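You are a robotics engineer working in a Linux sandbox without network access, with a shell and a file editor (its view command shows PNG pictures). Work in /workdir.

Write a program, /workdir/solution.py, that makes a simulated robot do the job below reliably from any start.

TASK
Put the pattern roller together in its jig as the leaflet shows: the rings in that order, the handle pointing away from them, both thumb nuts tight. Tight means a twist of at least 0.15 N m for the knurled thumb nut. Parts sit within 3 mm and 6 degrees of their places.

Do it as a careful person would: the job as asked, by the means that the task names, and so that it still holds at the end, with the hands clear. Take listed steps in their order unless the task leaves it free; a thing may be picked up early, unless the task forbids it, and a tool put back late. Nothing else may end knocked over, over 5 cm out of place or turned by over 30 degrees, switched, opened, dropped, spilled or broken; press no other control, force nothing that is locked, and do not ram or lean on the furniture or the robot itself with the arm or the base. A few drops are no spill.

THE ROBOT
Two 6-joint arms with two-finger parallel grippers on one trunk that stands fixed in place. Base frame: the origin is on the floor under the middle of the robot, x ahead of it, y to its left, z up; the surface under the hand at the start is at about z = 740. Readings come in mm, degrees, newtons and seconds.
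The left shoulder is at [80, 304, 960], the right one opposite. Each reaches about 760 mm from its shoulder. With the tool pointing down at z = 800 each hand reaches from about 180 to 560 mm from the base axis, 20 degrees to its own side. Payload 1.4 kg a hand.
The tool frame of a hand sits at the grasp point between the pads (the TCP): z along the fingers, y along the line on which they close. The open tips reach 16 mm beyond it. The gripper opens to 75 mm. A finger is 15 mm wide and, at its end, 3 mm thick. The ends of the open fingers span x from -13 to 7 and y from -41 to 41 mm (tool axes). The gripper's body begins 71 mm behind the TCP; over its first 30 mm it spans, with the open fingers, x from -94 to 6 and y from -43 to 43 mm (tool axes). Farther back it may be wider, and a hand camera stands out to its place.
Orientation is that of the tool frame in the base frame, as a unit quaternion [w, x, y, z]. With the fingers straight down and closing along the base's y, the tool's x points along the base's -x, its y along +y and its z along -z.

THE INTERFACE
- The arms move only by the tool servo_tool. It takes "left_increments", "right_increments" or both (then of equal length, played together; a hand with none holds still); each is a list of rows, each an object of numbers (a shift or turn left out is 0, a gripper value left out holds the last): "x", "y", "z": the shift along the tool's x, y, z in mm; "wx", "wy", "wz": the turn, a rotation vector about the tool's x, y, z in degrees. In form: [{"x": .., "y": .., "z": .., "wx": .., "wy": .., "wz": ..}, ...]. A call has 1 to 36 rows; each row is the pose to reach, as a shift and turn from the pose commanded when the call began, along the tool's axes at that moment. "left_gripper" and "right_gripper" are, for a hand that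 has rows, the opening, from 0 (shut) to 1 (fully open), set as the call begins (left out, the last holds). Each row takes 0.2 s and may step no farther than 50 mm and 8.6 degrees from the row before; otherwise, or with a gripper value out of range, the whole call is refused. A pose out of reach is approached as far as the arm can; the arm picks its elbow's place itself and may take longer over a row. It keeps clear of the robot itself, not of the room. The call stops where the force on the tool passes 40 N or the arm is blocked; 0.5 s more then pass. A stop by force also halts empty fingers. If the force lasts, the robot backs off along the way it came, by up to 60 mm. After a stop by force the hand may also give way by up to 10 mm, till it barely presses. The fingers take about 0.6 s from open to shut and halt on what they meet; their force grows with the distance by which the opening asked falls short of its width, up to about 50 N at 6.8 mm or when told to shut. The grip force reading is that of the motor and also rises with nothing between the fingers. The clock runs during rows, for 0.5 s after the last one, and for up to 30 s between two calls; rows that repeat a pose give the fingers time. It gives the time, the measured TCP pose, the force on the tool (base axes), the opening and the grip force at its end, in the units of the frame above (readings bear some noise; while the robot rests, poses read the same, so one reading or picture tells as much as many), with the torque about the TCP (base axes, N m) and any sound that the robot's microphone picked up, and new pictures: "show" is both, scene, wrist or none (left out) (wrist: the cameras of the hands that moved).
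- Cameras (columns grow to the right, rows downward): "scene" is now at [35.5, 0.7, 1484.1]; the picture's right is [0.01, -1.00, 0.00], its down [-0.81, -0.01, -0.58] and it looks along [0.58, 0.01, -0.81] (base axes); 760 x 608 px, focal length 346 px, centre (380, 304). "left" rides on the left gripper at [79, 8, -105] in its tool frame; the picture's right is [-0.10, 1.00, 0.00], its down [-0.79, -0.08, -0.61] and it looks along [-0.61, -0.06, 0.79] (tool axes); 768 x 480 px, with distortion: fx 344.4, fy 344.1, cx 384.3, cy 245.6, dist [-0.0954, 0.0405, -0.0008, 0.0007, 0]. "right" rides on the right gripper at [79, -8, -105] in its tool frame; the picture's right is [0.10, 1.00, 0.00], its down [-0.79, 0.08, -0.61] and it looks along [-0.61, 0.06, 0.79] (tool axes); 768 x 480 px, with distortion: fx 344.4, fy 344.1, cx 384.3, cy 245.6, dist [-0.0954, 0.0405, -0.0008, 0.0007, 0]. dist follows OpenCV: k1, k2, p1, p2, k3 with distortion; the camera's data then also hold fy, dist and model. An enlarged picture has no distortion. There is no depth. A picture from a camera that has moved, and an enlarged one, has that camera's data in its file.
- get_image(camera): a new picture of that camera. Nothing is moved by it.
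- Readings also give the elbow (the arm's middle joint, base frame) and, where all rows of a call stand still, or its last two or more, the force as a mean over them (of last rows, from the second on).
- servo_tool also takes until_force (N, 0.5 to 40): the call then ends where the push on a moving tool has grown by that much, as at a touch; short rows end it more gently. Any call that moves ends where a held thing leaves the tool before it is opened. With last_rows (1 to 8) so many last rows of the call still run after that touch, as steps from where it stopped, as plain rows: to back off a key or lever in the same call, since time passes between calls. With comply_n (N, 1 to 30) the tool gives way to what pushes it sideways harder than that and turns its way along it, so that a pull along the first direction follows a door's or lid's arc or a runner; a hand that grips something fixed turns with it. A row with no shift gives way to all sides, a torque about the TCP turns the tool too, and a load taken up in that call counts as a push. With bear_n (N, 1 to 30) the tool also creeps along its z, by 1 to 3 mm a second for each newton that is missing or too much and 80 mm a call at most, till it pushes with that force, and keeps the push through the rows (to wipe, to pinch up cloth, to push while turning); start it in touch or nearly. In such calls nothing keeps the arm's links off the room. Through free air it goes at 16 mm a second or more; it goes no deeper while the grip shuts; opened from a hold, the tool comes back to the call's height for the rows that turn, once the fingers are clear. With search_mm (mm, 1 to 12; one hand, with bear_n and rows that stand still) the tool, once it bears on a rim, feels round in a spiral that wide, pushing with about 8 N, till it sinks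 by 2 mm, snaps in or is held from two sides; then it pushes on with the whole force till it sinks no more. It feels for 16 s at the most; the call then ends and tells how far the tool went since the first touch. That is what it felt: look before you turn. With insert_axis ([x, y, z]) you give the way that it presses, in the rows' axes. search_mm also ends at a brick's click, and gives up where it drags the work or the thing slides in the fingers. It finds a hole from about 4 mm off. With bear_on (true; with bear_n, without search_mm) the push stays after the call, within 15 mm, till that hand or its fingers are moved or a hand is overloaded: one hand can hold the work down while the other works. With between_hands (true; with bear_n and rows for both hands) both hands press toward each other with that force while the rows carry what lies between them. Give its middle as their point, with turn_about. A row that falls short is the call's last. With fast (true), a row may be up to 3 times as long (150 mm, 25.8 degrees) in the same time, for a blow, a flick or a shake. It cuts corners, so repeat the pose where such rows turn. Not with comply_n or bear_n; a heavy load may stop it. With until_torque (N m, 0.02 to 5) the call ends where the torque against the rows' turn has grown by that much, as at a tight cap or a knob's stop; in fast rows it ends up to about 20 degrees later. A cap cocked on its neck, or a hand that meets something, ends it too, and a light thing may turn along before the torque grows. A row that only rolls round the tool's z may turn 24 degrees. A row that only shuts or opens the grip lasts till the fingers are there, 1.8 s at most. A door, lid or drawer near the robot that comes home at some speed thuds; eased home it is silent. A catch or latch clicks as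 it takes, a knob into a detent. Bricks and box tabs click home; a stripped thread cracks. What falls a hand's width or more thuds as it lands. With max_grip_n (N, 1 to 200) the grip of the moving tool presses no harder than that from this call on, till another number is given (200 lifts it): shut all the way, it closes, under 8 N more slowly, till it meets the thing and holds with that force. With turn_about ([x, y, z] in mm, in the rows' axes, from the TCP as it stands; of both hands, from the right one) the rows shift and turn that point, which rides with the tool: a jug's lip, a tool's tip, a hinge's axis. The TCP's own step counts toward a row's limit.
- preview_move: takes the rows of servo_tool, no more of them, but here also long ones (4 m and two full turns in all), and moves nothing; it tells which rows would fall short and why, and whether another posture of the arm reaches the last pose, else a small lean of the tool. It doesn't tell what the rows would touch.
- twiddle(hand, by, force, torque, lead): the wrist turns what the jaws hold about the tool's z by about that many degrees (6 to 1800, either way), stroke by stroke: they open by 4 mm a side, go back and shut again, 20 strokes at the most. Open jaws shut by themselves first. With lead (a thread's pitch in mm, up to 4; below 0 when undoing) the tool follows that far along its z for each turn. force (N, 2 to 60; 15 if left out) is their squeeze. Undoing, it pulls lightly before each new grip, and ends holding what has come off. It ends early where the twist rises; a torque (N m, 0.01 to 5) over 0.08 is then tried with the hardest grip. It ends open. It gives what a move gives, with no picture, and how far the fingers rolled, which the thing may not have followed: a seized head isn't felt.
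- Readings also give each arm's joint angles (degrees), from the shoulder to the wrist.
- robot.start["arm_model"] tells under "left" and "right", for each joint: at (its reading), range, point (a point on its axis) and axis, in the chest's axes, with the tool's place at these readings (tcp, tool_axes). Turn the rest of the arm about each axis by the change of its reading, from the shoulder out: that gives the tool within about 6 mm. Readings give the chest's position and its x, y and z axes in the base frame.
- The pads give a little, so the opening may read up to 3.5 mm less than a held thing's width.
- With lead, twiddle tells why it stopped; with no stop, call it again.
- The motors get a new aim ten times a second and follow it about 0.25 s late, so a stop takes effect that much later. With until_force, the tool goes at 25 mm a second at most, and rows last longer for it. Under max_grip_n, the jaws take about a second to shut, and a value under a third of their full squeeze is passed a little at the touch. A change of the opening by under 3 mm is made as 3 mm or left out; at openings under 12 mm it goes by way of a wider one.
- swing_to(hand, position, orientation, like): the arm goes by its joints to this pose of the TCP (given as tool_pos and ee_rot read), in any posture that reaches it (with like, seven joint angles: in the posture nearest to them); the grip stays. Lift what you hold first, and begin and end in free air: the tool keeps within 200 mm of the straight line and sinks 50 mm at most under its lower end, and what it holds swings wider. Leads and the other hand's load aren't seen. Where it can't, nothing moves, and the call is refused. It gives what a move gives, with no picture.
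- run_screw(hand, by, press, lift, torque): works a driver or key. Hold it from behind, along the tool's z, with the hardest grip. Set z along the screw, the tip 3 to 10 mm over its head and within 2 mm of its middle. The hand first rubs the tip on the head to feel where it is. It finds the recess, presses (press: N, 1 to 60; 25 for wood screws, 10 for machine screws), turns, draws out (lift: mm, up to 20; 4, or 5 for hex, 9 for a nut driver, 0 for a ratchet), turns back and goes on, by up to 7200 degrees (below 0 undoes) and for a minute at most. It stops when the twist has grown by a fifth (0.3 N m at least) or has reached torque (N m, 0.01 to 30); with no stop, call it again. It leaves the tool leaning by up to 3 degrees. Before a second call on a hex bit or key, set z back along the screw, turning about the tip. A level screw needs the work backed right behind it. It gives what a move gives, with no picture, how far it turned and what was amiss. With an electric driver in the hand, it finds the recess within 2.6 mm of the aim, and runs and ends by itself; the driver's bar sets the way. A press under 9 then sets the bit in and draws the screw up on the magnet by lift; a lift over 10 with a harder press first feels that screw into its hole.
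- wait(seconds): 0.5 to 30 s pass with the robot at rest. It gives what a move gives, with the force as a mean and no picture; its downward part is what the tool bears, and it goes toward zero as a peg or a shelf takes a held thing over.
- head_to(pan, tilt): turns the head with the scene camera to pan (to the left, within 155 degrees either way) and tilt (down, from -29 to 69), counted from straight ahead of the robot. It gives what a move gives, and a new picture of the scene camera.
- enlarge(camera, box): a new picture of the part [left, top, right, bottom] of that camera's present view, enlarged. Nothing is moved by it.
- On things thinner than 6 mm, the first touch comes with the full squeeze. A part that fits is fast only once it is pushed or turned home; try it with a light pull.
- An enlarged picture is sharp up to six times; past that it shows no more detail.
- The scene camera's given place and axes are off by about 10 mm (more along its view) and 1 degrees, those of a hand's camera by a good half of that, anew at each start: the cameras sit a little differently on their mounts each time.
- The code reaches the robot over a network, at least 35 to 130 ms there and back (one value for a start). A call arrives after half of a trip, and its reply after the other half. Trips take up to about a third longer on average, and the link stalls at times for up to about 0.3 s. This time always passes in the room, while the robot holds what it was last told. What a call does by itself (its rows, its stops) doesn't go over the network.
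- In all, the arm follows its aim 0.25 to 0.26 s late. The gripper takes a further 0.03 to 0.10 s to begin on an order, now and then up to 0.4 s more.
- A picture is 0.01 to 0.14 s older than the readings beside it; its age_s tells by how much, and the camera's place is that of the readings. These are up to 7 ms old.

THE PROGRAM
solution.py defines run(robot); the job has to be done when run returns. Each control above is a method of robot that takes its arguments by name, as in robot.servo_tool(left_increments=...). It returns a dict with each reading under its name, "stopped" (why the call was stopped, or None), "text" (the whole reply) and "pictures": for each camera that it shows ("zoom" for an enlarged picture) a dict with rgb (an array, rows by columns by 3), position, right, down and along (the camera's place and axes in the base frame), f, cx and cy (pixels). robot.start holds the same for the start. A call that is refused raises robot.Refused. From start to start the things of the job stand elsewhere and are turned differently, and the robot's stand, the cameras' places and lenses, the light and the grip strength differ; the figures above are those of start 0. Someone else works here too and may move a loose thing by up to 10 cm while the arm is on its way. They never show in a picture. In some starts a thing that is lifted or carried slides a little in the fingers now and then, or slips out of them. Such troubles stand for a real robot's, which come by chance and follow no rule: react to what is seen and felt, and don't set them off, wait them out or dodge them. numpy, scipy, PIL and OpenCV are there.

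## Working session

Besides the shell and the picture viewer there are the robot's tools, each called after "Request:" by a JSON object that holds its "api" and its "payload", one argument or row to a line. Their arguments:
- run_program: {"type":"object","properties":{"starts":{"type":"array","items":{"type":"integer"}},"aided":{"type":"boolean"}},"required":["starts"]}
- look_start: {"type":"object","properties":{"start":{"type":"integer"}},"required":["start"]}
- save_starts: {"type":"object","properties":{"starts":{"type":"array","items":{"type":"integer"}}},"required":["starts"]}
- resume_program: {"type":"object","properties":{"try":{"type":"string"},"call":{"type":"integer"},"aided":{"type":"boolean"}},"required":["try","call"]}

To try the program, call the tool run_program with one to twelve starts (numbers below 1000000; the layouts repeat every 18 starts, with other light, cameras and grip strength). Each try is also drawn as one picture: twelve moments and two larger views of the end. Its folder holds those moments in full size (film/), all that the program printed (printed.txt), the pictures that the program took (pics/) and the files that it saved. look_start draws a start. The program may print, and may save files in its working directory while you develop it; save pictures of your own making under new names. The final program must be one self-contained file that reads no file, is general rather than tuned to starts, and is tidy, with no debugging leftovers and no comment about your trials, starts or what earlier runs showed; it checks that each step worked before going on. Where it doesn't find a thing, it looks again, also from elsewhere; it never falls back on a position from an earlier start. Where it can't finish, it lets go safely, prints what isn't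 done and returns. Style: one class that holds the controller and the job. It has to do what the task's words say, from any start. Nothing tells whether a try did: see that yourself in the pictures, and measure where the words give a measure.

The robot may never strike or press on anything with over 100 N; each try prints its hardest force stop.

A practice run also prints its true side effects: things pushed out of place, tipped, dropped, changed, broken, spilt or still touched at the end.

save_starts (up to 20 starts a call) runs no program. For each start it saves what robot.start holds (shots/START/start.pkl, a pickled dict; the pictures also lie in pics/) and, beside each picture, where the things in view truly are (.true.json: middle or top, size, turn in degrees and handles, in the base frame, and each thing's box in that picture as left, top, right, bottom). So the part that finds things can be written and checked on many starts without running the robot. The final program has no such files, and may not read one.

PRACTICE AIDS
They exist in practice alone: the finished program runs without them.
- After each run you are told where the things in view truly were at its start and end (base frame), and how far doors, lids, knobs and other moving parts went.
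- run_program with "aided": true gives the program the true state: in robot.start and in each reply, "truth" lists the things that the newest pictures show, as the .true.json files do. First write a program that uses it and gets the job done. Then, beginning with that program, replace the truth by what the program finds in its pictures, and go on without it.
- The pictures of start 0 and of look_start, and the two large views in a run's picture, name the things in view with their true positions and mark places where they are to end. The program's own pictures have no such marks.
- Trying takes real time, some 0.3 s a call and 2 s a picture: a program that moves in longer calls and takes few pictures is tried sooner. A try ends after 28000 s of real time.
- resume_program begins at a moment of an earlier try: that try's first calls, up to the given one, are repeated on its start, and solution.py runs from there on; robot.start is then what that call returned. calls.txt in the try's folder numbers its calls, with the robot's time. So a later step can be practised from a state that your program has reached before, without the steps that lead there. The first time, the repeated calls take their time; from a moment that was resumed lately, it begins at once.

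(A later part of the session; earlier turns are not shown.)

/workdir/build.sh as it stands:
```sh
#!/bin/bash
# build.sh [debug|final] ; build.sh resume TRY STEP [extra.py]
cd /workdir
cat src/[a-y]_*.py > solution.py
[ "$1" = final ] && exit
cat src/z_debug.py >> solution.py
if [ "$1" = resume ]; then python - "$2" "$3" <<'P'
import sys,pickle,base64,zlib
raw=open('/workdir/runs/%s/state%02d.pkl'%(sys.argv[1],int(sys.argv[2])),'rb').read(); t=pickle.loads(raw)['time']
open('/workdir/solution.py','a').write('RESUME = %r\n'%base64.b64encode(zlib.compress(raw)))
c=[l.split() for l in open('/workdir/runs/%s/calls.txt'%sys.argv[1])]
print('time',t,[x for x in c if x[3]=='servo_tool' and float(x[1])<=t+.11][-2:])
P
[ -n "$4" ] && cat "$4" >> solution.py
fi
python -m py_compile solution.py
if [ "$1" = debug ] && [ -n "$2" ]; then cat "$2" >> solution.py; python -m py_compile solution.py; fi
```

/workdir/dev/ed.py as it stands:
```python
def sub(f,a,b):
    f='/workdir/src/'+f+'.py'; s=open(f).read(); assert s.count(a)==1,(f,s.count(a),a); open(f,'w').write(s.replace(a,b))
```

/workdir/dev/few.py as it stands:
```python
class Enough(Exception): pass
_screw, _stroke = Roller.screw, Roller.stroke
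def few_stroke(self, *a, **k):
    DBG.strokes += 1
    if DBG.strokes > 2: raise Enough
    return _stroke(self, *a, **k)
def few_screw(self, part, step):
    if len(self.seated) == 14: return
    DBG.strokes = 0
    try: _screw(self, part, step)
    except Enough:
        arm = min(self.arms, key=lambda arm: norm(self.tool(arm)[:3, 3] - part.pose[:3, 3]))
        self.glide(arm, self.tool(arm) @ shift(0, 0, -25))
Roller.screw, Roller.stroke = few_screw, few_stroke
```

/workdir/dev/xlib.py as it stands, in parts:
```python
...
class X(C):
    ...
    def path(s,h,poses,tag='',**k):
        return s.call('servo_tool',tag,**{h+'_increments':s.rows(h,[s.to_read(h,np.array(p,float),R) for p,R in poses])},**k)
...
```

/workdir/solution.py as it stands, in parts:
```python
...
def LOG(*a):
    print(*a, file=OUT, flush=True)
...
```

Request:
{"api": "run_program", "payload": {
  "starts": [0,1,2,3,4,7,8,9,14],
  "aided": true
}}

```text
start 0: the program crashed; ended at 2 s after 2 calls; force stops 0; side effects: none; picture: runs/025_start0/film.png
truly, at the start (base frame, mm): white bush middle [335.0, 240.0, 756.0], turned -90.0 degrees; teal pattern ring middle [554.0, 357.0, 760.0], turned 101.0 degrees; yellow pattern ring middle [467.0, 230.0, 760.0], turned -115.0 degrees; pink pattern ring middle [328.0, 321.0, 760.0], turned -123.0 degrees; pink pattern ring middle [390.0, 245.0, 760.0], turned 171.0 degrees; teal pattern ring middle [534.0, 458.0, 760.0], turned 172.0 degrees; yellow pattern ring middle [395.0, 340.0, 760.0], turned -90.0 degrees; white bush middle [556.0, 156.0, 756.0], turned -52.0 degrees; black sleeve middle [394.0, -157.0, 774.0], turned -148.0 degrees; black sleeve middle [503.0, -193.0, 774.0], turned 90.0 degrees; wooden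 handle middle [306.0, -98.0, 764.0], turned 158.0 degrees; side plate middle [400.0, -80.0, 761.0], turned -87.0 degrees; knurled thumb nut middle [313.0, 169.0, 759.0], turned -179.0 degrees; knurled thumb nut middle [379.0, 50.0, 759.0], turned -16.0 degrees; roller frame middle [470.0, 140.0, 823.0], turned -90.0 degrees; roller project board middle [435.0, 120.0, 753.0], turned -90.0 degrees
truly, at the end (base frame, mm): white bush middle [335.0, 240.0, 756.0], turned -90.0 degrees; teal pattern ring middle [554.0, 357.0, 760.0], turned 101.0 degrees; yellow pattern ring middle [467.0, 230.0, 760.0], turned -115.0 degrees; pink pattern ring middle [328.0, 321.0, 760.0], turned -123.0 degrees; pink pattern ring middle [390.0, 245.0, 760.0], turned 171.0 degrees; teal pattern ring middle [534.0, 458.0, 760.0], turned 172.0 degrees; yellow pattern ring middle [395.0, 340.0, 760.0], turned -90.0 degrees; white bush middle [556.0, 156.0, 756.0], turned -52.0 degrees; black sleeve middle [394.0, -157.0, 774.0], turned -148.0 degrees; black sleeve middle [503.0, -193.0, 774.0], turned 90.0 degrees; wooden handle middle [306.0, -98.0, 764.0], turned 158.0 degrees; side plate middle [400.0, -80.0, 761.0], turned -87.0 degrees; knurled thumb nut middle [313.0, 169.0, 759.0], turned -179.0 degrees; knurled thumb nut middle [379.0, 50.0, 759.0], turned -16.0 degrees; roller frame middle [470.0, 140.0, 823.0], turned -90.0 degrees; roller project board middle [435.0, 120.0, 753.0], turned -90.0 degrees
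Traceback (most recent call last):
  File "solution.py", line 1719, in run
    Roller(Spy(robot)).build()
    ~~~~~~~~~~~~~~~~~~~~~~~~^^
  File "solution.py", line 1585, in build
    done = self.persist('Preparing', self.prepare)
  File "solution.py", line 1571, in persist
    action()
    ~~~~~~^^
  File "solution.py", line 1517, in prepare
    self.survey()
    ~~~~~~~~~~~^^
  File "solution.py", line 1640, in outer
    r = inner(self, *a, **k)
  File "solution.py", line 1167, in survey
    self.park(arm)
    ~~~~~~~~~^^^^^
  File "solution.py", line 1155, in park
    self.travel(arm, PARKED, anyway=True)
    ~~~~~~~~~~~^^^^^^^^^^^^^^^^^^^^^^^^^^
  File "solution.py", line 1136, in travel
    self.follow(arm, path, np.interp(roomy, (4, 22), (8, 36)))
    ~~~~~~~~~~~^^^^^^^^^^^^^^^^^^^^^^^^^^^^^^^^^^^^^^^^^^^^^^^
  File "solution.py", line 1646, in outer
    m = after(self, r, *a, **k)
  File "solution.py", line 1677, in stroke_after
    if a[:1] == (20.,): DBG.stroke = 'at %s T %s F %s w %.1f %s %s' % (desc(inv(JIG) @ self.tool(arm) @ shift(-.5, 0, 10)), (np.array(self.state[arm.name + '_ft_torque']) * 100).round(), np.array(self.state[arm.name + '_wrist_force']).round(), self.width(arm), self.state['stopped'], true_of('frame', JIG[:3, 3] + 70 * UP))
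       ^^^^^^^^^^^^^^^
ValueError: The truth value of an array with more than one element is ambiguous. Use a.any() or a.all()

start 1: the program crashed; ended at 3 s after 2 calls; force stops 0; side effects: none; picture: runs/025_start1/film.png
truly, at the start (base frame, mm): white bush middle [469.0, 100.0, 756.0], turned 20.0 degrees; teal pattern ring middle [326.0, 278.0, 756.0], turned -107.0 degrees; yellow pattern ring middle [354.0, 24.0, 760.0], turned -10.0 degrees; pink pattern ring middle [460.0, 241.0, 760.0], turned -61.0 degrees; pink pattern ring middle [612.0, 118.0, 760.0], turned -93.0 degrees; teal pattern ring middle [568.0, 367.0, 760.0], turned 51.0 degrees; yellow pattern ring middle [316.0, 187.0, 754.0], turned 7.0 degrees; white bush middle [390.0, -115.0, 756.0], turned 57.0 degrees; black sleeve middle [326.0, -147.0, 762.0], turned 111.0 degrees; black sleeve middle [447.0, -270.0, 774.0], turned 129.0 degrees; wooden handle middle [565.0, -306.0, 764.0], turned -147.0 degrees; side plate middle [450.0, -180.0, 761.0], turned -87.0 degrees; knurled thumb nut middle [667.0, -219.0, 747.0], turned 11.0 degrees; knurled thumb nut middle [447.0, 35.0, 759.0], turned 80.0 degrees; roller project board middle [485.0, 20.0, 753.0], turned -90.0 degrees; roller frame middle [520.0, 40.0, 823.0], turned -90.0 degrees
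truly, at the end (base frame, mm): white bush middle [469.0, 100.0, 756.0], turned 20.0 degrees; teal pattern ring middle [326.0, 278.0, 756.0], turned -107.0 degrees; yellow pattern ring middle [354.0, 24.0, 760.0], turned -10.0 degrees; pink pattern ring middle [460.0, 241.0, 760.0], turned -61.0 degrees; pink pattern ring middle [612.0, 118.0, 760.0], turned -93.0 degrees; teal pattern ring middle [568.0, 367.0, 760.0], turned 51.0 degrees; yellow pattern ring middle [316.0, 187.0, 754.0], turned 7.0 degrees; white bush middle [390.0, -115.0, 756.0], turned 57.0 degrees; black sleeve middle [326.0, -147.0, 762.0], turned 111.0 degrees; black sleeve middle [447.0, -270.0, 774.0], turned 129.0 degrees; wooden handle middle [565.0, -306.0, 764.0], turned -147.0 degrees; side plate middle [450.0, -180.0, 761.0], turned -87.0 degrees; knurled thumb nut middle [667.0, -219.0, 747.0], turned 11.0 degrees; knurled thumb nut middle [447.0, 35.0, 759.0], turned 80.0 degrees
Traceback (most recent call last):
  File "solution.py", line 1719, in run
    Roller(Spy(robot)).build()
    ~~~~~~~~~~~~~~~~~~~~~~~~^^
  File "solution.py", line 1585, in build
    done = self.persist('Preparing', self.prepare)
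  File "solution.py", line 1571, in persist
    action()
    ~~~~~~^^
  File "solution.py", line 1517, in prepare
    self.survey()
    ~~~~~~~~~~~^^
  File "solution.py", line 1640, in outer
    r = inner(self, *a, **k)
  File "solution.py", line 1167, in survey
    self.park(arm)
    ~~~~~~~~~^^^^^
  File "solution.py", line 1155, in park
    self.travel(arm, PARKED, anyway=True)
    ~~~~~~~~~~~^^^^^^^^^^^^^^^^^^^^^^^^^^
  File "solution.py", line 1136, in travel
    self.follow(arm, path, np.interp(roomy, (4, 22), (8, 36)))
    ~~~~~~~~~~~^^^^^^^^^^^^^^^^^^^^^^^^^^^^^^^^^^^^^^^^^^^^^^^
  File "solution.py", line 1646, in outer
    m = after(self, r, *a, **k)
  File "solution.py", line 1677, in stroke_after
    if a[:1] == (20.,): DBG.stroke = 'at %s T %s F %s w %.1f %s %s' % (desc(inv(JIG) @ self.tool(arm) @ shift(-.5, 0, 10)), (np.array(self.state[arm.name + '_ft_torque']) * 100).round(), np.array(self.state[arm.name + '_wrist_force']).round(), self.width(arm), self.state['stopped'], true_of('frame', JIG[:3, 3] + 70 * UP))
       ^^^^^^^^^^^^^^^
ValueError: The truth value of an array with more than one element is ambiguous. Use a.any() or a.all()

start 2: the program crashed; ended at 3 s after 2 calls; force stops 0; side effects: none; picture: runs/025_start2/film.png
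truly, at the start (base frame, mm): white bush middle [347.0, 44.0, 756.0], turned -63.0 degrees; teal pattern ring middle [405.0, 297.0, 760.0], turned -84.0 degrees; yellow pattern ring middle [564.0, 84.0, 760.0], turned 172.0 degrees; pink pattern ring middle [418.0, 172.0, 760.0], turned -50.0 degrees; pink pattern ring middle [417.0, 94.0, 760.0], turned -95.0 degrees; teal pattern ring middle [515.0, 320.0, 760.0], turned 144.0 degrees; yellow pattern ring middle [318.0, 169.0, 760.0], turned 36.0 degrees; white bush middle [563.0, -19.0, 756.0], turned 143.0 degrees; black sleeve middle [398.0, -314.0, 774.0], turned -41.0 degrees; black sleeve middle [349.0, -236.0, 774.0], turned 29.0 degrees; wooden handle middle [508.0, -204.0, 764.0], turned -120.0 degrees; side plate middle [400.0, -230.0, 761.0], turned -87.0 degrees; knurled thumb nut middle [427.0, -105.0, 759.0], turned 40.0 degrees; knurled thumb nut middle [487.0, -87.0, 759.0], turned -4.0 degrees; roller frame middle [470.0, -10.0, 823.0], turned -90.0 degrees; roller project board middle [435.0, -30.0, 753.0], turned -90.0 degrees
truly, at the end (base frame, mm): white bush middle [347.0, 44.0, 756.0], turned -63.0 degrees; teal pattern ring middle [405.0, 297.0, 760.0], turned -84.0 degrees; yellow pattern ring middle [564.0, 84.0, 760.0], turned 172.0 degrees; pink pattern ring middle [418.0, 172.0, 760.0], turned -50.0 degrees; pink pattern ring middle [417.0, 94.0, 760.0], turned -95.0 degrees; teal pattern ring middle [515.0, 320.0, 760.0], turned 144.0 degrees; yellow pattern ring middle [318.0, 169.0, 760.0], turned 36.0 degrees; white bush middle [563.0, -19.0, 756.0], turned 143.0 degrees; black sleeve middle [398.0, -314.0, 774.0], turned -41.0 degrees; black sleeve middle [349.0, -236.0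, 774.0], turned 29.0 degrees; wooden handle middle [508.0, -204.0, 764.0], turned -120.0 degrees; side plate middle [400.0, -230.0, 761.0], turned -87.0 degrees; knurled thumb nut middle [427.0, -105.0, 759.0], turned 40.0 degrees; knurled thumb nut middle [487.0, -87.0, 759.0], turned -4.0 degrees; roller frame middle [470.0, -10.0, 823.0], turned -90.0 degrees; roller project board middle [435.0, -30.0, 753.0], turned -90.0 degrees
Traceback (most recent call last):
  File "solution.py", line 1719, in run
    Roller(Spy(robot)).build()
    ~~~~~~~~~~~~~~~~~~~~~~~~^^
  File "solution.py", line 1585, in build
    done = self.persist('Preparing', self.prepare)
  File "solution.py", line 1571, in persist
    action()
    ~~~~~~^^
  File "solution.py", line 1517, in prepare
    self.survey()
    ~~~~~~~~~~~^^
  File "solution.py", line 1640, in outer
    r = inner(self, *a, **k)
  File "solution.py", line 1167, in survey
    self.park(arm)
    ~~~~~~~~~^^^^^
  File "solution.py", line 1155, in park
    self.travel(arm, PARKED, anyway=True)
    ~~~~~~~~~~~^^^^^^^^^^^^^^^^^^^^^^^^^^
  File "solution.py", line 1136, in travel
    self.follow(arm, path, np.interp(roomy, (4, 22), (8, 36)))
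    ~~~~~~~~~~~^^^^^^^^^^^^^^^^^^^^^^^^^^^^^^^^^^^^^^^^^^^^^^^
  File "solution.py", line 1646, in outer
    m = after(self, r, *a, **k)
  File "solution.py", line 1677, in stroke_after
    if a[:1] == (20.,): DBG.stroke = 'at %s T %s F %s w %.1f %s %s' % (desc(inv(JIG) @ self.tool(arm) @ shift(-.5, 0, 10)), (np.array(self.state[arm.name + '_ft_torque']) * 100).round(), np.array(self.state[arm.name + '_wrist_force']).round(), self.width(arm), self.state['stopped'], true_of('frame', JIG[:3, 3] + 70 * UP))
       ^^^^^^^^^^^^^^^
ValueError: The truth value of an array with more than one element is ambiguous. Use a.any() or a.all()

start 3: the program crashed; ended at 1 s after 2 calls; force stops 0; side effects: none; picture: runs/025_start3/film.png
truly, at the start (base frame, mm): white bush middle [441.0, 29.0, 756.0], turned -75.0 degrees; teal pattern ring middle [254.0, 181.0, 760.0], turned 116.0 degrees; yellow pattern ring middle [495.0, 71.0, 760.0], turned -155.0 degrees; pink pattern ring middle [408.0, 127.0, 760.0], turned -95.0 degrees; pink pattern ring middle [341.0, 11.0, 760.0], turned 104.0 degrees; teal pattern ring middle [528.0, 217.0, 760.0], turned -21.0 degrees; yellow pattern ring middle [216.0, 91.0, 754.0], turned -34.0 degrees; white bush middle [463.0, -57.0, 756.0], turned 107.0 degrees; black sleeve middle [454.0, -304.0, 774.0], turned -48.0 degrees; black sleeve middle [451.0, -345.0, 774.0], turned 144.0 degrees; wooden handle middle [491.0, -420.0, 764.0], turned 33.0 degrees; side plate middle [350.0, -280.0, 761.0], turned -87.0 degrees; knurled thumb nut middle [527.0, -184.0, 759.0], turned -56.0 degrees; knurled thumb nut middle [342.0, -202.0, 759.0], turned -131.0 degrees; roller frame middle [420.0, -60.0, 823.0], turned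 -90.0 degrees; roller project board middle [385.0, -80.0, 753.0], turned -90.0 degrees
truly, at the end (base frame, mm): white bush middle [441.0, 29.0, 756.0], turned -75.0 degrees; teal pattern ring middle [254.0, 181.0, 760.0], turned 116.0 degrees; yellow pattern ring middle [495.0, 71.0, 760.0], turned -155.0 degrees; pink pattern ring middle [408.0, 127.0, 760.0], turned -95.0 degrees; pink pattern ring middle [341.0, 11.0, 760.0], turned 104.0 degrees; teal pattern ring middle [528.0, 217.0, 760.0], turned -21.0 degrees; yellow pattern ring middle [216.0, 91.0, 754.0], turned -34.0 degrees; white bush middle [463.0, -57.0, 756.0], turned 107.0 degrees; black sleeve middle [454.0, -304.0, 774.0], turned -48.0 degrees; black sleeve middle [451.0, -345.0, 774.0], turned 144.0 degrees; wooden handle middle [491.0, -420.0, 764.0], turned 33.0 degrees; side plate middle [350.0, -280.0, 761.0], turned -87.0 degrees; knurled thumb nut middle [527.0, -184.0, 759.0], turned -56.0 degrees; knurled thumb nut middle [342.0, -202.0, 759.0], turned -131.0 degrees; roller frame middle [420.0, -60.0, 823.0], turned -90.0 degrees; roller project board middle [385.0, -80.0, 753.0], turned -90.0 degrees
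Traceback (most recent call last):
  File "solution.py", line 1719, in run
    Roller(Spy(robot)).build()
    ~~~~~~~~~~~~~~~~~~~~~~~~^^
  File "solution.py", line 1585, in build
    done = self.persist('Preparing', self.prepare)
  File "solution.py", line 1571, in persist
    action()
    ~~~~~~^^
  File "solution.py", line 1517, in prepare
    self.survey()
    ~~~~~~~~~~~^^
  File "solution.py", line 1640, in outer
    r = inner(self, *a, **k)
  File "solution.py", line 1167, in survey
    self.park(arm)
    ~~~~~~~~~^^^^^
  File "solution.py", line 1155, in park
    self.travel(arm, PARKED, anyway=True)
    ~~~~~~~~~~~^^^^^^^^^^^^^^^^^^^^^^^^^^
  File "solution.py", line 1136, in travel
    self.follow(arm, path, np.interp(roomy, (4, 22), (8, 36)))
    ~~~~~~~~~~~^^^^^^^^^^^^^^^^^^^^^^^^^^^^^^^^^^^^^^^^^^^^^^^
  File "solution.py", line 1646, in outer
    m = after(self, r, *a, **k)
  File "solution.py", line 1677, in stroke_after
    if a[:1] == (20.,): DBG.stroke = 'at %s T %s F %s w %.1f %s %s' % (desc(inv(JIG) @ self.tool(arm) @ shift(-.5, 0, 10)), (np.array(self.state[arm.name + '_ft_torque']) * 100).round(), np.array(self.state[arm.name + '_wrist_force']).round(), self.width(arm), self.state['stopped'], true_of('frame', JIG[:3, 3] + 70 * UP))
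       ^^^^^^^^^^^^^^^
ValueError: The truth value of an array with more than one element is ambiguous. Use a.any() or a.all()

start 4: the program crashed; ended at 3 s after 2 calls; force stops 0; side effects: none; picture: runs/025_start4/film.png
truly, at the start (base frame, mm): white bush middle [513.0, 175.0, 756.0], turned -178.0 degrees; teal pattern ring middle [382.0, 357.0, 760.0], turned -18.0 degrees; yellow pattern ring middle [353.0, 68.0, 760.0], turned -35.0 degrees; pink pattern ring middle [503.0, 289.0, 760.0], turned -132.0 degrees; pink pattern ring middle [617.0, 220.0, 760.0], turned 78.0 degrees; yellow pattern ring middle [349.0, 267.0, 760.0], turned 179.0 degrees; white bush middle [599.0, 46.0, 756.0], turned 137.0 degrees; black sleeve middle [600.0, -280.0, 774.0], turned 124.0 degrees; black sleeve middle [456.0, -198.0, 774.0], turned -114.0 degrees; wooden handle middle [510.0, -131.0, 764.0], turned -93.0 degrees; side plate middle [450.0, -130.0, 761.0], turned -87.0 degrees; knurled thumb nut middle [571.0, -45.0, 759.0], turned -35.0 degrees; knurled thumb nut middle [625.0, -87.0, 759.0], turned -143.0 degrees; roller frame middle [520.0, 90.0, 823.0], turned -90.0 degrees; roller project board middle [485.0, 70.0, 753.0], turned -90.0 degrees
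truly, at the end (base frame, mm): white bush middle [513.0, 175.0, 756.0], turned -178.0 degrees; teal pattern ring middle [382.0, 357.0, 760.0], turned -18.0 degrees; yellow pattern ring middle [353.0, 68.0, 760.0], turned -35.0 degrees; pink pattern ring middle [503.0, 289.0, 760.0], turned -132.0 degrees; pink pattern ring middle [617.0, 220.0, 760.0], turned 78.0 degrees; teal pattern ring middle [588.0, 363.0, 760.0], turned -84.0 degrees; yellow pattern ring middle [349.0, 267.0, 760.0], turned 179.0 degrees; white bush middle [599.0, 46.0, 756.0], turned 137.0 degrees; black sleeve middle [600.0, -280.0, 774.0], turned 124.0 degrees; black sleeve middle [456.0, -198.0, 774.0], turned -114.0 degrees; wooden handle middle [510.0, -131.0, 764.0], turned -93.0 degrees; side plate middle [450.0, -130.0, 761.0], turned -87.0 degrees; knurled thumb nut middle [571.0, -45.0, 759.0], turned -35.0 degrees; knurled thumb nut middle [625.0, -87.0, 759.0], turned -143.0 degrees
Traceback (most recent call last):
  File "solution.py", line 1719, in run
    Roller(Spy(robot)).build()
    ~~~~~~~~~~~~~~~~~~~~~~~~^^
  File "solution.py", line 1585, in build
    done = self.persist('Preparing', self.prepare)
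  File "solution.py", line 1571, in persist
    action()
    ~~~~~~^^
  File "solution.py", line 1517, in prepare
    self.survey()
    ~~~~~~~~~~~^^
  File "solution.py", line 1640, in outer
    r = inner(self, *a, **k)
  File "solution.py", line 1167, in survey
    self.park(arm)
    ~~~~~~~~~^^^^^
  File "solution.py", line 1155, in park
    self.travel(arm, PARKED, anyway=True)
    ~~~~~~~~~~~^^^^^^^^^^^^^^^^^^^^^^^^^^
  File "solution.py", line 1136, in travel
    self.follow(arm, path, np.interp(roomy, (4, 22), (8, 36)))
    ~~~~~~~~~~~^^^^^^^^^^^^^^^^^^^^^^^^^^^^^^^^^^^^^^^^^^^^^^^
  File "solution.py", line 1646, in outer
    m = after(self, r, *a, **k)
  File "solution.py", line 1677, in stroke_after
    if a[:1] == (20.,): DBG.stroke = 'at %s T %s F %s w %.1f %s %s' % (desc(inv(JIG) @ self.tool(arm) @ shift(-.5, 0, 10)), (np.array(self.state[arm.name + '_ft_torque']) * 100).round(), np.array(self.state[arm.name + '_wrist_force']).round(), self.width(arm), self.state['stopped'], true_of('frame', JIG[:3, 3] + 70 * UP))
       ^^^^^^^^^^^^^^^
ValueError: The truth value of an array with more than one element is ambiguous. Use a.any() or a.all()

start 7: the program crashed; ended at 3 s after 2 calls; force stops 0; side effects: none; picture: runs/025_start7/film.png
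truly, at the start (base frame, mm): white bush middle [336.0, 51.0, 756.0], turned -164.0 degrees; teal pattern ring middle [477.0, 314.0, 760.0], turned -19.0 degrees; yellow pattern ring middle [604.0, 58.0, 760.0], turned 163.0 degrees; pink pattern ring middle [546.0, 125.0, 760.0], turned 77.0 degrees; pink pattern ring middle [450.0, 110.0, 760.0], turned -90.0 degrees; teal pattern ring middle [555.0, 323.0, 760.0], turned -73.0 degrees; yellow pattern ring middle [376.0, 153.0, 760.0], turned -82.0 degrees; white bush middle [535.0, -108.0, 756.0], turned 166.0 degrees; black sleeve middle [402.0, -290.0, 774.0], turned -67.0 degrees; black sleeve middle [597.0, -328.0, 774.0], turned 93.0 degrees; wooden handle middle [572.0, -204.0, 764.0], turned 5.0 degrees; side plate middle [450.0, -230.0, 761.0], turned -87.0 degrees; knurled thumb nut middle [369.0, -33.0, 759.0], turned -77.0 degrees; knurled thumb nut middle [584.0, -126.0, 759.0], turned -39.0 degrees; roller frame middle [520.0, -10.0, 823.0], turned -90.0 degrees; roller project board middle [485.0, -30.0, 753.0], turned -90.0 degrees
truly, at the end (base frame, mm): white bush middle [336.0, 51.0, 756.0], turned -164.0 degrees; teal pattern ring middle [477.0, 314.0, 760.0], turned -19.0 degrees; yellow pattern ring middle [604.0, 58.0, 760.0], turned 163.0 degrees; pink pattern ring middle [546.0, 125.0, 760.0], turned 77.0 degrees; pink pattern ring middle [450.0, 110.0, 760.0], turned -90.0 degrees; teal pattern ring middle [555.0, 323.0, 760.0], turned -73.0 degrees; yellow pattern ring middle [376.0, 153.0, 760.0], turned -82.0 degrees; white bush middle [535.0, -108.0, 756.0], turned 166.0 degrees; black sleeve middle [402.0, -290.0, 774.0], turned -67.0 degrees; black sleeve middle [597.0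, -328.0, 774.0], turned 93.0 degrees; wooden handle middle [572.0, -204.0, 764.0], turned 5.0 degrees; side plate middle [450.0, -230.0, 761.0], turned -87.0 degrees; knurled thumb nut middle [369.0, -33.0, 759.0], turned -77.0 degrees; knurled thumb nut middle [584.0, -126.0, 759.0], turned -39.0 degrees; roller frame middle [520.0, -10.0, 823.0], turned -90.0 degrees; roller project board middle [485.0, -30.0, 753.0], turned -90.0 degrees
Traceback (most recent call last):
  File "solution.py", line 1719, in run
    Roller(Spy(robot)).build()
    ~~~~~~~~~~~~~~~~~~~~~~~~^^
  File "solution.py", line 1585, in build
    done = self.persist('Preparing', self.prepare)
  File "solution.py", line 1571, in persist
    action()
    ~~~~~~^^
  File "solution.py", line 1517, in prepare
    self.survey()
    ~~~~~~~~~~~^^
  File "solution.py", line 1640, in outer
    r = inner(self, *a, **k)
  File "solution.py", line 1167, in survey
    self.park(arm)
    ~~~~~~~~~^^^^^
  File "solution.py", line 1155, in park
    self.travel(arm, PARKED, anyway=True)
    ~~~~~~~~~~~^^^^^^^^^^^^^^^^^^^^^^^^^^
  File "solution.py", line 1136, in travel
    self.follow(arm, path, np.interp(roomy, (4, 22), (8, 36)))
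    ~~~~~~~~~~~^^^^^^^^^^^^^^^^^^^^^^^^^^^^^^^^^^^^^^^^^^^^^^^
  File "solution.py", line 1646, in outer
    m = after(self, r, *a, **k)
  File "solution.py", line 1677, in stroke_after
    if a[:1] == (20.,): DBG.stroke = 'at %s T %s F %s w %.1f %s %s' % (desc(inv(JIG) @ self.tool(arm) @ shift(-.5, 0, 10)), (np.array(self.state[arm.name + '_ft_torque']) * 100).round(), np.array(self.state[arm.name + '_wrist_force']).round(), self.width(arm), self.state['stopped'], true_of('frame', JIG[:3, 3] + 70 * UP))
       ^^^^^^^^^^^^^^^
ValueError: The truth value of an array with more than one element is ambiguous. Use a.any() or a.all()

start 8: the program crashed; ended at 2 s after 2 calls; force stops 0; side effects: none; picture: runs/025_start8/film.png
truly, at the start (base frame, mm): white bush middle [461.0, 165.0, 756.0], turned 72.0 degrees; teal pattern ring middle [363.0, 411.0, 756.0], turned 51.0 degrees; yellow pattern ring middle [559.0, 190.0, 760.0], turned 53.0 degrees; pink pattern ring middle [466.0, 228.0, 760.0], turned -166.0 degrees; pink pattern ring middle [521.0, 107.0, 760.0], turned -2.0 degrees; teal pattern ring middle [459.0, 383.0, 760.0], turned 168.0 degrees; yellow pattern ring middle [278.0, 213.0, 757.0], turned 60.0 degrees; white bush middle [504.0, -38.0, 756.0], turned -153.0 degrees; black sleeve middle [315.0, -235.0, 774.0], turned 92.0 degrees; black sleeve middle [540.0, -146.0, 774.0], turned 84.0 degrees; wooden handle middle [479.0, -258.0, 764.0], turned 58.0 degrees; side plate middle [400.0, -180.0, 761.0], turned -87.0 degrees; knurled thumb nut middle [537.0, -104.0, 759.0], turned 68.0 degrees; knurled thumb nut middle [325.0, 13.0, 759.0], turned -92.0 degrees; roller frame middle [470.0, 40.0, 823.0], turned -90.0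 degrees; roller project board middle [435.0, 20.0, 753.0], turned -90.0 degrees
truly, at the end (base frame, mm): white bush middle [461.0, 165.0, 756.0], turned 72.0 degrees; teal pattern ring middle [363.0, 411.0, 756.0], turned 51.0 degrees; yellow pattern ring middle [559.0, 190.0, 760.0], turned 53.0 degrees; pink pattern ring middle [466.0, 228.0, 760.0], turned -166.0 degrees; pink pattern ring middle [521.0, 107.0, 760.0], turned -2.0 degrees; teal pattern ring middle [459.0, 383.0, 760.0], turned 168.0 degrees; yellow pattern ring middle [278.0, 213.0, 757.0], turned 60.0 degrees; white bush middle [504.0, -38.0, 756.0], turned -153.0 degrees; black sleeve middle [315.0, -235.0, 774.0], turned 92.0 degrees; black sleeve middle [540.0, -146.0, 774.0], turned 84.0 degrees; wooden handle middle [479.0, -258.0, 764.0], turned 58.0 degrees; side plate middle [400.0, -180.0, 761.0], turned -87.0 degrees; knurled thumb nut middle [537.0, -104.0, 759.0], turned 68.0 degrees; knurled thumb nut middle [325.0, 13.0, 759.0], turned -92.0 degrees; teal t-shirt middle [629.0, -496.0, 772.0], its own corners (two of the hem, then the upper outer ends) [[541.0, -504.0, 742.0], [614.0, -491.0, 741.0], [674.0, -594.0, 741.0], [570.0, -420.0, 741.0]], the middle of its top edge [716.0, -519.0, 742.0], 21% lying open
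Traceback (most recent call last):
  File "solution.py", line 1719, in run
    Roller(Spy(robot)).build()
    ~~~~~~~~~~~~~~~~~~~~~~~~^^
  File "solution.py", line 1585, in build
    done = self.persist('Preparing', self.prepare)
  File "solution.py", line 1571, in persist
    action()
    ~~~~~~^^
  File "solution.py", line 1517, in prepare
    self.survey()
    ~~~~~~~~~~~^^
  File "solution.py", line 1640, in outer
    r = inner(self, *a, **k)
  File "solution.py", line 1167, in survey
    self.park(arm)
    ~~~~~~~~~^^^^^
  File "solution.py", line 1155, in park
    self.travel(arm, PARKED, anyway=True)
    ~~~~~~~~~~~^^^^^^^^^^^^^^^^^^^^^^^^^^
  File "solution.py", line 1136, in travel
    self.follow(arm, path, np.interp(roomy, (4, 22), (8, 36)))
    ~~~~~~~~~~~^^^^^^^^^^^^^^^^^^^^^^^^^^^^^^^^^^^^^^^^^^^^^^^
  File "solution.py", line 1646, in outer
    m = after(self, r, *a, **k)
  File "solution.py", line 1677, in stroke_after
    if a[:1] == (20.,): DBG.stroke = 'at %s T %s F %s w %.1f %s %s' % (desc(inv(JIG) @ self.tool(arm) @ shift(-.5, 0, 10)), (np.array(self.state[arm.name + '_ft_torque']) * 100).round(), np.array(self.state[arm.name + '_wrist_force']).round(), self.width(arm), self.state['stopped'], true_of('frame', JIG[:3, 3] + 70 * UP))
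       ^^^^^^^^^^^^^^^
ValueError: The truth value of an array with more than one element is ambiguous. Use a.any() or a.all()

start 9: the program crashed; ended at 2 s after 2 calls; force stops 0; side effects: none; picture: runs/025_start9/film.png
truly, at the start (base frame, mm): white bush middle [559.0, 215.0, 756.0], turned 131.0 degrees; teal pattern ring middle [507.0, 436.0, 760.0], turned -73.0 degrees; yellow pattern ring middle [511.0, 149.0, 760.0], turned -90.0 degrees; pink pattern ring middle [577.0, 277.0, 760.0], turned 85.0 degrees; pink pattern ring middle [619.0, 207.0, 760.0], turned -128.0 degrees; teal pattern ring middle [420.0, 431.0, 760.0], turned 139.0 degrees; yellow pattern ring middle [439.0, 283.0, 760.0], turned 53.0 degrees; white bush middle [622.0, 77.0, 756.0], turned 31.0 degrees; black sleeve middle [438.0, -138.0, 774.0], turned -144.0 degrees; black sleeve middle [429.0, -90.0, 774.0], turned -49.0 degrees; wooden handle middle [358.0, -119.0, 752.0], turned -92.0 degrees; side plate middle [500.0, -130.0, 761.0], turned -87.0 degrees; knurled thumb nut middle [562.0, -67.0, 759.0], turned 77.0 degrees; knurled thumb nut middle [663.0, -61.0, 759.0], turned -117.0 degrees; roller frame middle [570.0, 90.0, 823.0], turned -90.0 degrees; roller project board middle [535.0, 70.0, 753.0], turned -90.0 degrees
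truly, at the end (base frame, mm): white bush middle [559.0, 215.0, 756.0], turned 131.0 degrees; teal pattern ring middle [507.0, 436.0, 760.0], turned -73.0 degrees; yellow pattern ring middle [511.0, 149.0, 760.0], turned -90.0 degrees; pink pattern ring middle [577.0, 277.0, 760.0], turned 85.0 degrees; pink pattern ring middle [619.0, 207.0, 760.0], turned -128.0 degrees; teal pattern ring middle [420.0, 431.0, 760.0], turned 139.0 degrees; yellow pattern ring middle [439.0, 283.0, 760.0], turned 53.0 degrees; white bush middle [622.0, 77.0, 756.0], turned 31.0 degrees; black sleeve middle [438.0, -138.0, 774.0], turned -144.0 degrees; black sleeve middle [429.0, -90.0, 774.0], turned -49.0 degrees; wooden handle middle [358.0, -119.0, 752.0], turned -92.0 degrees; side plate middle [500.0, -130.0, 761.0], turned -87.0 degrees; knurled thumb nut middle [562.0, -67.0, 759.0], turned 77.0 degrees; knurled thumb nut middle [663.0, -61.0, 759.0], turned -117.0 degrees
Traceback (most recent call last):
  File "solution.py", line 1719, in run
    Roller(Spy(robot)).build()
    ~~~~~~~~~~~~~~~~~~~~~~~~^^
  File "solution.py", line 1585, in build
    done = self.persist('Preparing', self.prepare)
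  File "solution.py", line 1571, in persist
    action()
    ~~~~~~^^
  File "solution.py", line 1517, in prepare
    self.survey()
    ~~~~~~~~~~~^^
  File "solution.py", line 1640, in outer
    r = inner(self, *a, **k)
  File "solution.py", line 1167, in survey
    self.park(arm)
    ~~~~~~~~~^^^^^
  File "solution.py", line 1155, in park
    self.travel(arm, PARKED, anyway=True)
    ~~~~~~~~~~~^^^^^^^^^^^^^^^^^^^^^^^^^^
  File "solution.py", line 1136, in travel
    self.follow(arm, path, np.interp(roomy, (4, 22), (8, 36)))
    ~~~~~~~~~~~^^^^^^^^^^^^^^^^^^^^^^^^^^^^^^^^^^^^^^^^^^^^^^^
  File "solution.py", line 1646, in outer
    m = after(self, r, *a, **k)
  File "solution.py", line 1677, in stroke_after
    if a[:1] == (20.,): DBG.stroke = 'at %s T %s F %s w %.1f %s %s' % (desc(inv(JIG) @ self.tool(arm) @ shift(-.5, 0, 10)), (np.array(self.state[arm.name + '_ft_torque']) * 100).round(), np.array(self.state[arm.name + '_wrist_force']).round(), self.width(arm), self.state['stopped'], true_of('frame', JIG[:3, 3] + 70 * UP))
       ^^^^^^^^^^^^^^^
ValueError: The truth value of an array with more than one element is ambiguous. Use a.any() or a.all()

start 14: the program crashed; ended at 2 s after 2 calls; force stops 0; side effects: none; picture: runs/025_start14/film.png
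truly, at the start (base frame, mm): white bush middle [476.0, 144.0, 756.0], turned 34.0 degrees; teal pattern ring middle [357.0, 432.0, 760.0], turned 30.0 degrees; yellow pattern ring middle [241.0, 143.0, 760.0], turned 178.0 degrees; pink pattern ring middle [468.0, 280.0, 760.0], turned 37.0 degrees; pink pattern ring middle [237.0, 49.0, 760.0], turned 174.0 degrees; teal pattern ring middle [480.0, 384.0, 760.0], turned 124.0 degrees; yellow pattern ring middle [229.0, 290.0, 758.0], turned 78.0 degrees; white bush middle [326.0, 138.0, 756.0], turned 89.0 degrees; black sleeve middle [284.0, -202.0, 774.0], turned -146.0 degrees; black sleeve middle [300.0, -81.0, 774.0], turned -142.0 degrees; wooden handle middle [410.0, -131.0, 764.0], turned -93.0 degrees; side plate middle [350.0, -130.0, 761.0], turned -87.0 degrees; knurled thumb nut middle [304.0, 51.0, 759.0], turned -117.0 degrees; knurled thumb nut middle [290.0, -2.0, 759.0], turned -111.0 degrees; roller frame middle [420.0, 90.0, 823.0], turned -90.0 degrees; roller project board middle [385.0, 70.0, 753.0], turned -90.0 degrees
truly, at the end (base frame, mm): white bush middle [476.0, 144.0, 756.0], turned 34.0 degrees; teal pattern ring middle [357.0, 432.0, 760.0], turned 30.0 degrees; yellow pattern ring middle [241.0, 143.0, 760.0], turned 178.0 degrees; pink pattern ring middle [468.0, 280.0, 760.0], turned 37.0 degrees; pink pattern ring middle [237.0, 49.0, 760.0], turned 174.0 degrees; teal pattern ring middle [480.0, 384.0, 760.0], turned 124.0 degrees; yellow pattern ring middle [229.0, 290.0, 758.0], turned 78.0 degrees; white bush middle [326.0, 138.0, 756.0], turned 89.0 degrees; black sleeve middle [284.0, -202.0, 774.0], turned -146.0 degrees; black sleeve middle [300.0, -81.0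, 774.0], turned -142.0 degrees; wooden handle middle [410.0, -131.0, 764.0], turned -93.0 degrees; side plate middle [350.0, -130.0, 761.0], turned -87.0 degrees; knurled thumb nut middle [304.0, 51.0, 759.0], turned -117.0 degrees; knurled thumb nut middle [290.0, -2.0, 759.0], turned -111.0 degrees; roller frame middle [420.0, 90.0, 823.0], turned -90.0 degrees; roller project board middle [385.0, 70.0, 753.0], turned -90.0 degrees
Traceback (most recent call last):
  File "solution.py", line 1719, in run
    Roller(Spy(robot)).build()
    ~~~~~~~~~~~~~~~~~~~~~~~~^^
  File "solution.py", line 1585, in build
    done = self.persist('Preparing', self.prepare)
  File "solution.py", line 1571, in persist
    action()
    ~~~~~~^^
  File "solution.py", line 1517, in prepare
    self.survey()
    ~~~~~~~~~~~^^
  File "solution.py", line 1640, in outer
    r = inner(self, *a, **k)
  File "solution.py", line 1167, in survey
    self.park(arm)
    ~~~~~~~~~^^^^^
  File "solution.py", line 1155, in park
    self.travel(arm, PARKED, anyway=True)
    ~~~~~~~~~~~^^^^^^^^^^^^^^^^^^^^^^^^^^
  File "solution.py", line 1136, in travel
    self.follow(arm, path, np.interp(roomy, (4, 22), (8, 36)))
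    ~~~~~~~~~~~^^^^^^^^^^^^^^^^^^^^^^^^^^^^^^^^^^^^^^^^^^^^^^^
  File "solution.py", line 1646, in outer
    m = after(self, r, *a, **k)
  File "solution.py", line 1677, in stroke_after
    if a[:1] == (20.,): DBG.stroke = 'at %s T %s F %s w %.1f %s %s' % (desc(inv(JIG) @ self.tool(arm) @ shift(-.5, 0, 10)), (np.array(self.state[arm.name + '_ft_torque']) * 100).round(), np.array(self.state[arm.name + '_wrist_force']).round(), self.width(arm), self.state['stopped'], true_of('frame', JIG[:3, 3] + 70 * UP))
       ^^^^^^^^^^^^^^^
ValueError: The truth value of an array with more than one element is ambiguous. Use a.any() or a.all()
```

```bash
cd /workdir && python - <<'E'
import sys; sys.path.insert(0,'dev')
from ed import sub
sub('z_debug',"if a[:1] == (20.,):","if a and np.ndim(a[0]) == 0 and a[0] == 20:")
sub('z_debug',"LOG(traceback.format_exc()); raise","LOG(traceback.format_exc()); print('CRASH', traceback.format_exc().splitlines()[-1])")
E
./build.sh debug dev/few.py; python -m pyflakes solution.py 2>/dev/null | head; rm -rf runs/025_*
```

```text
(no output)
```

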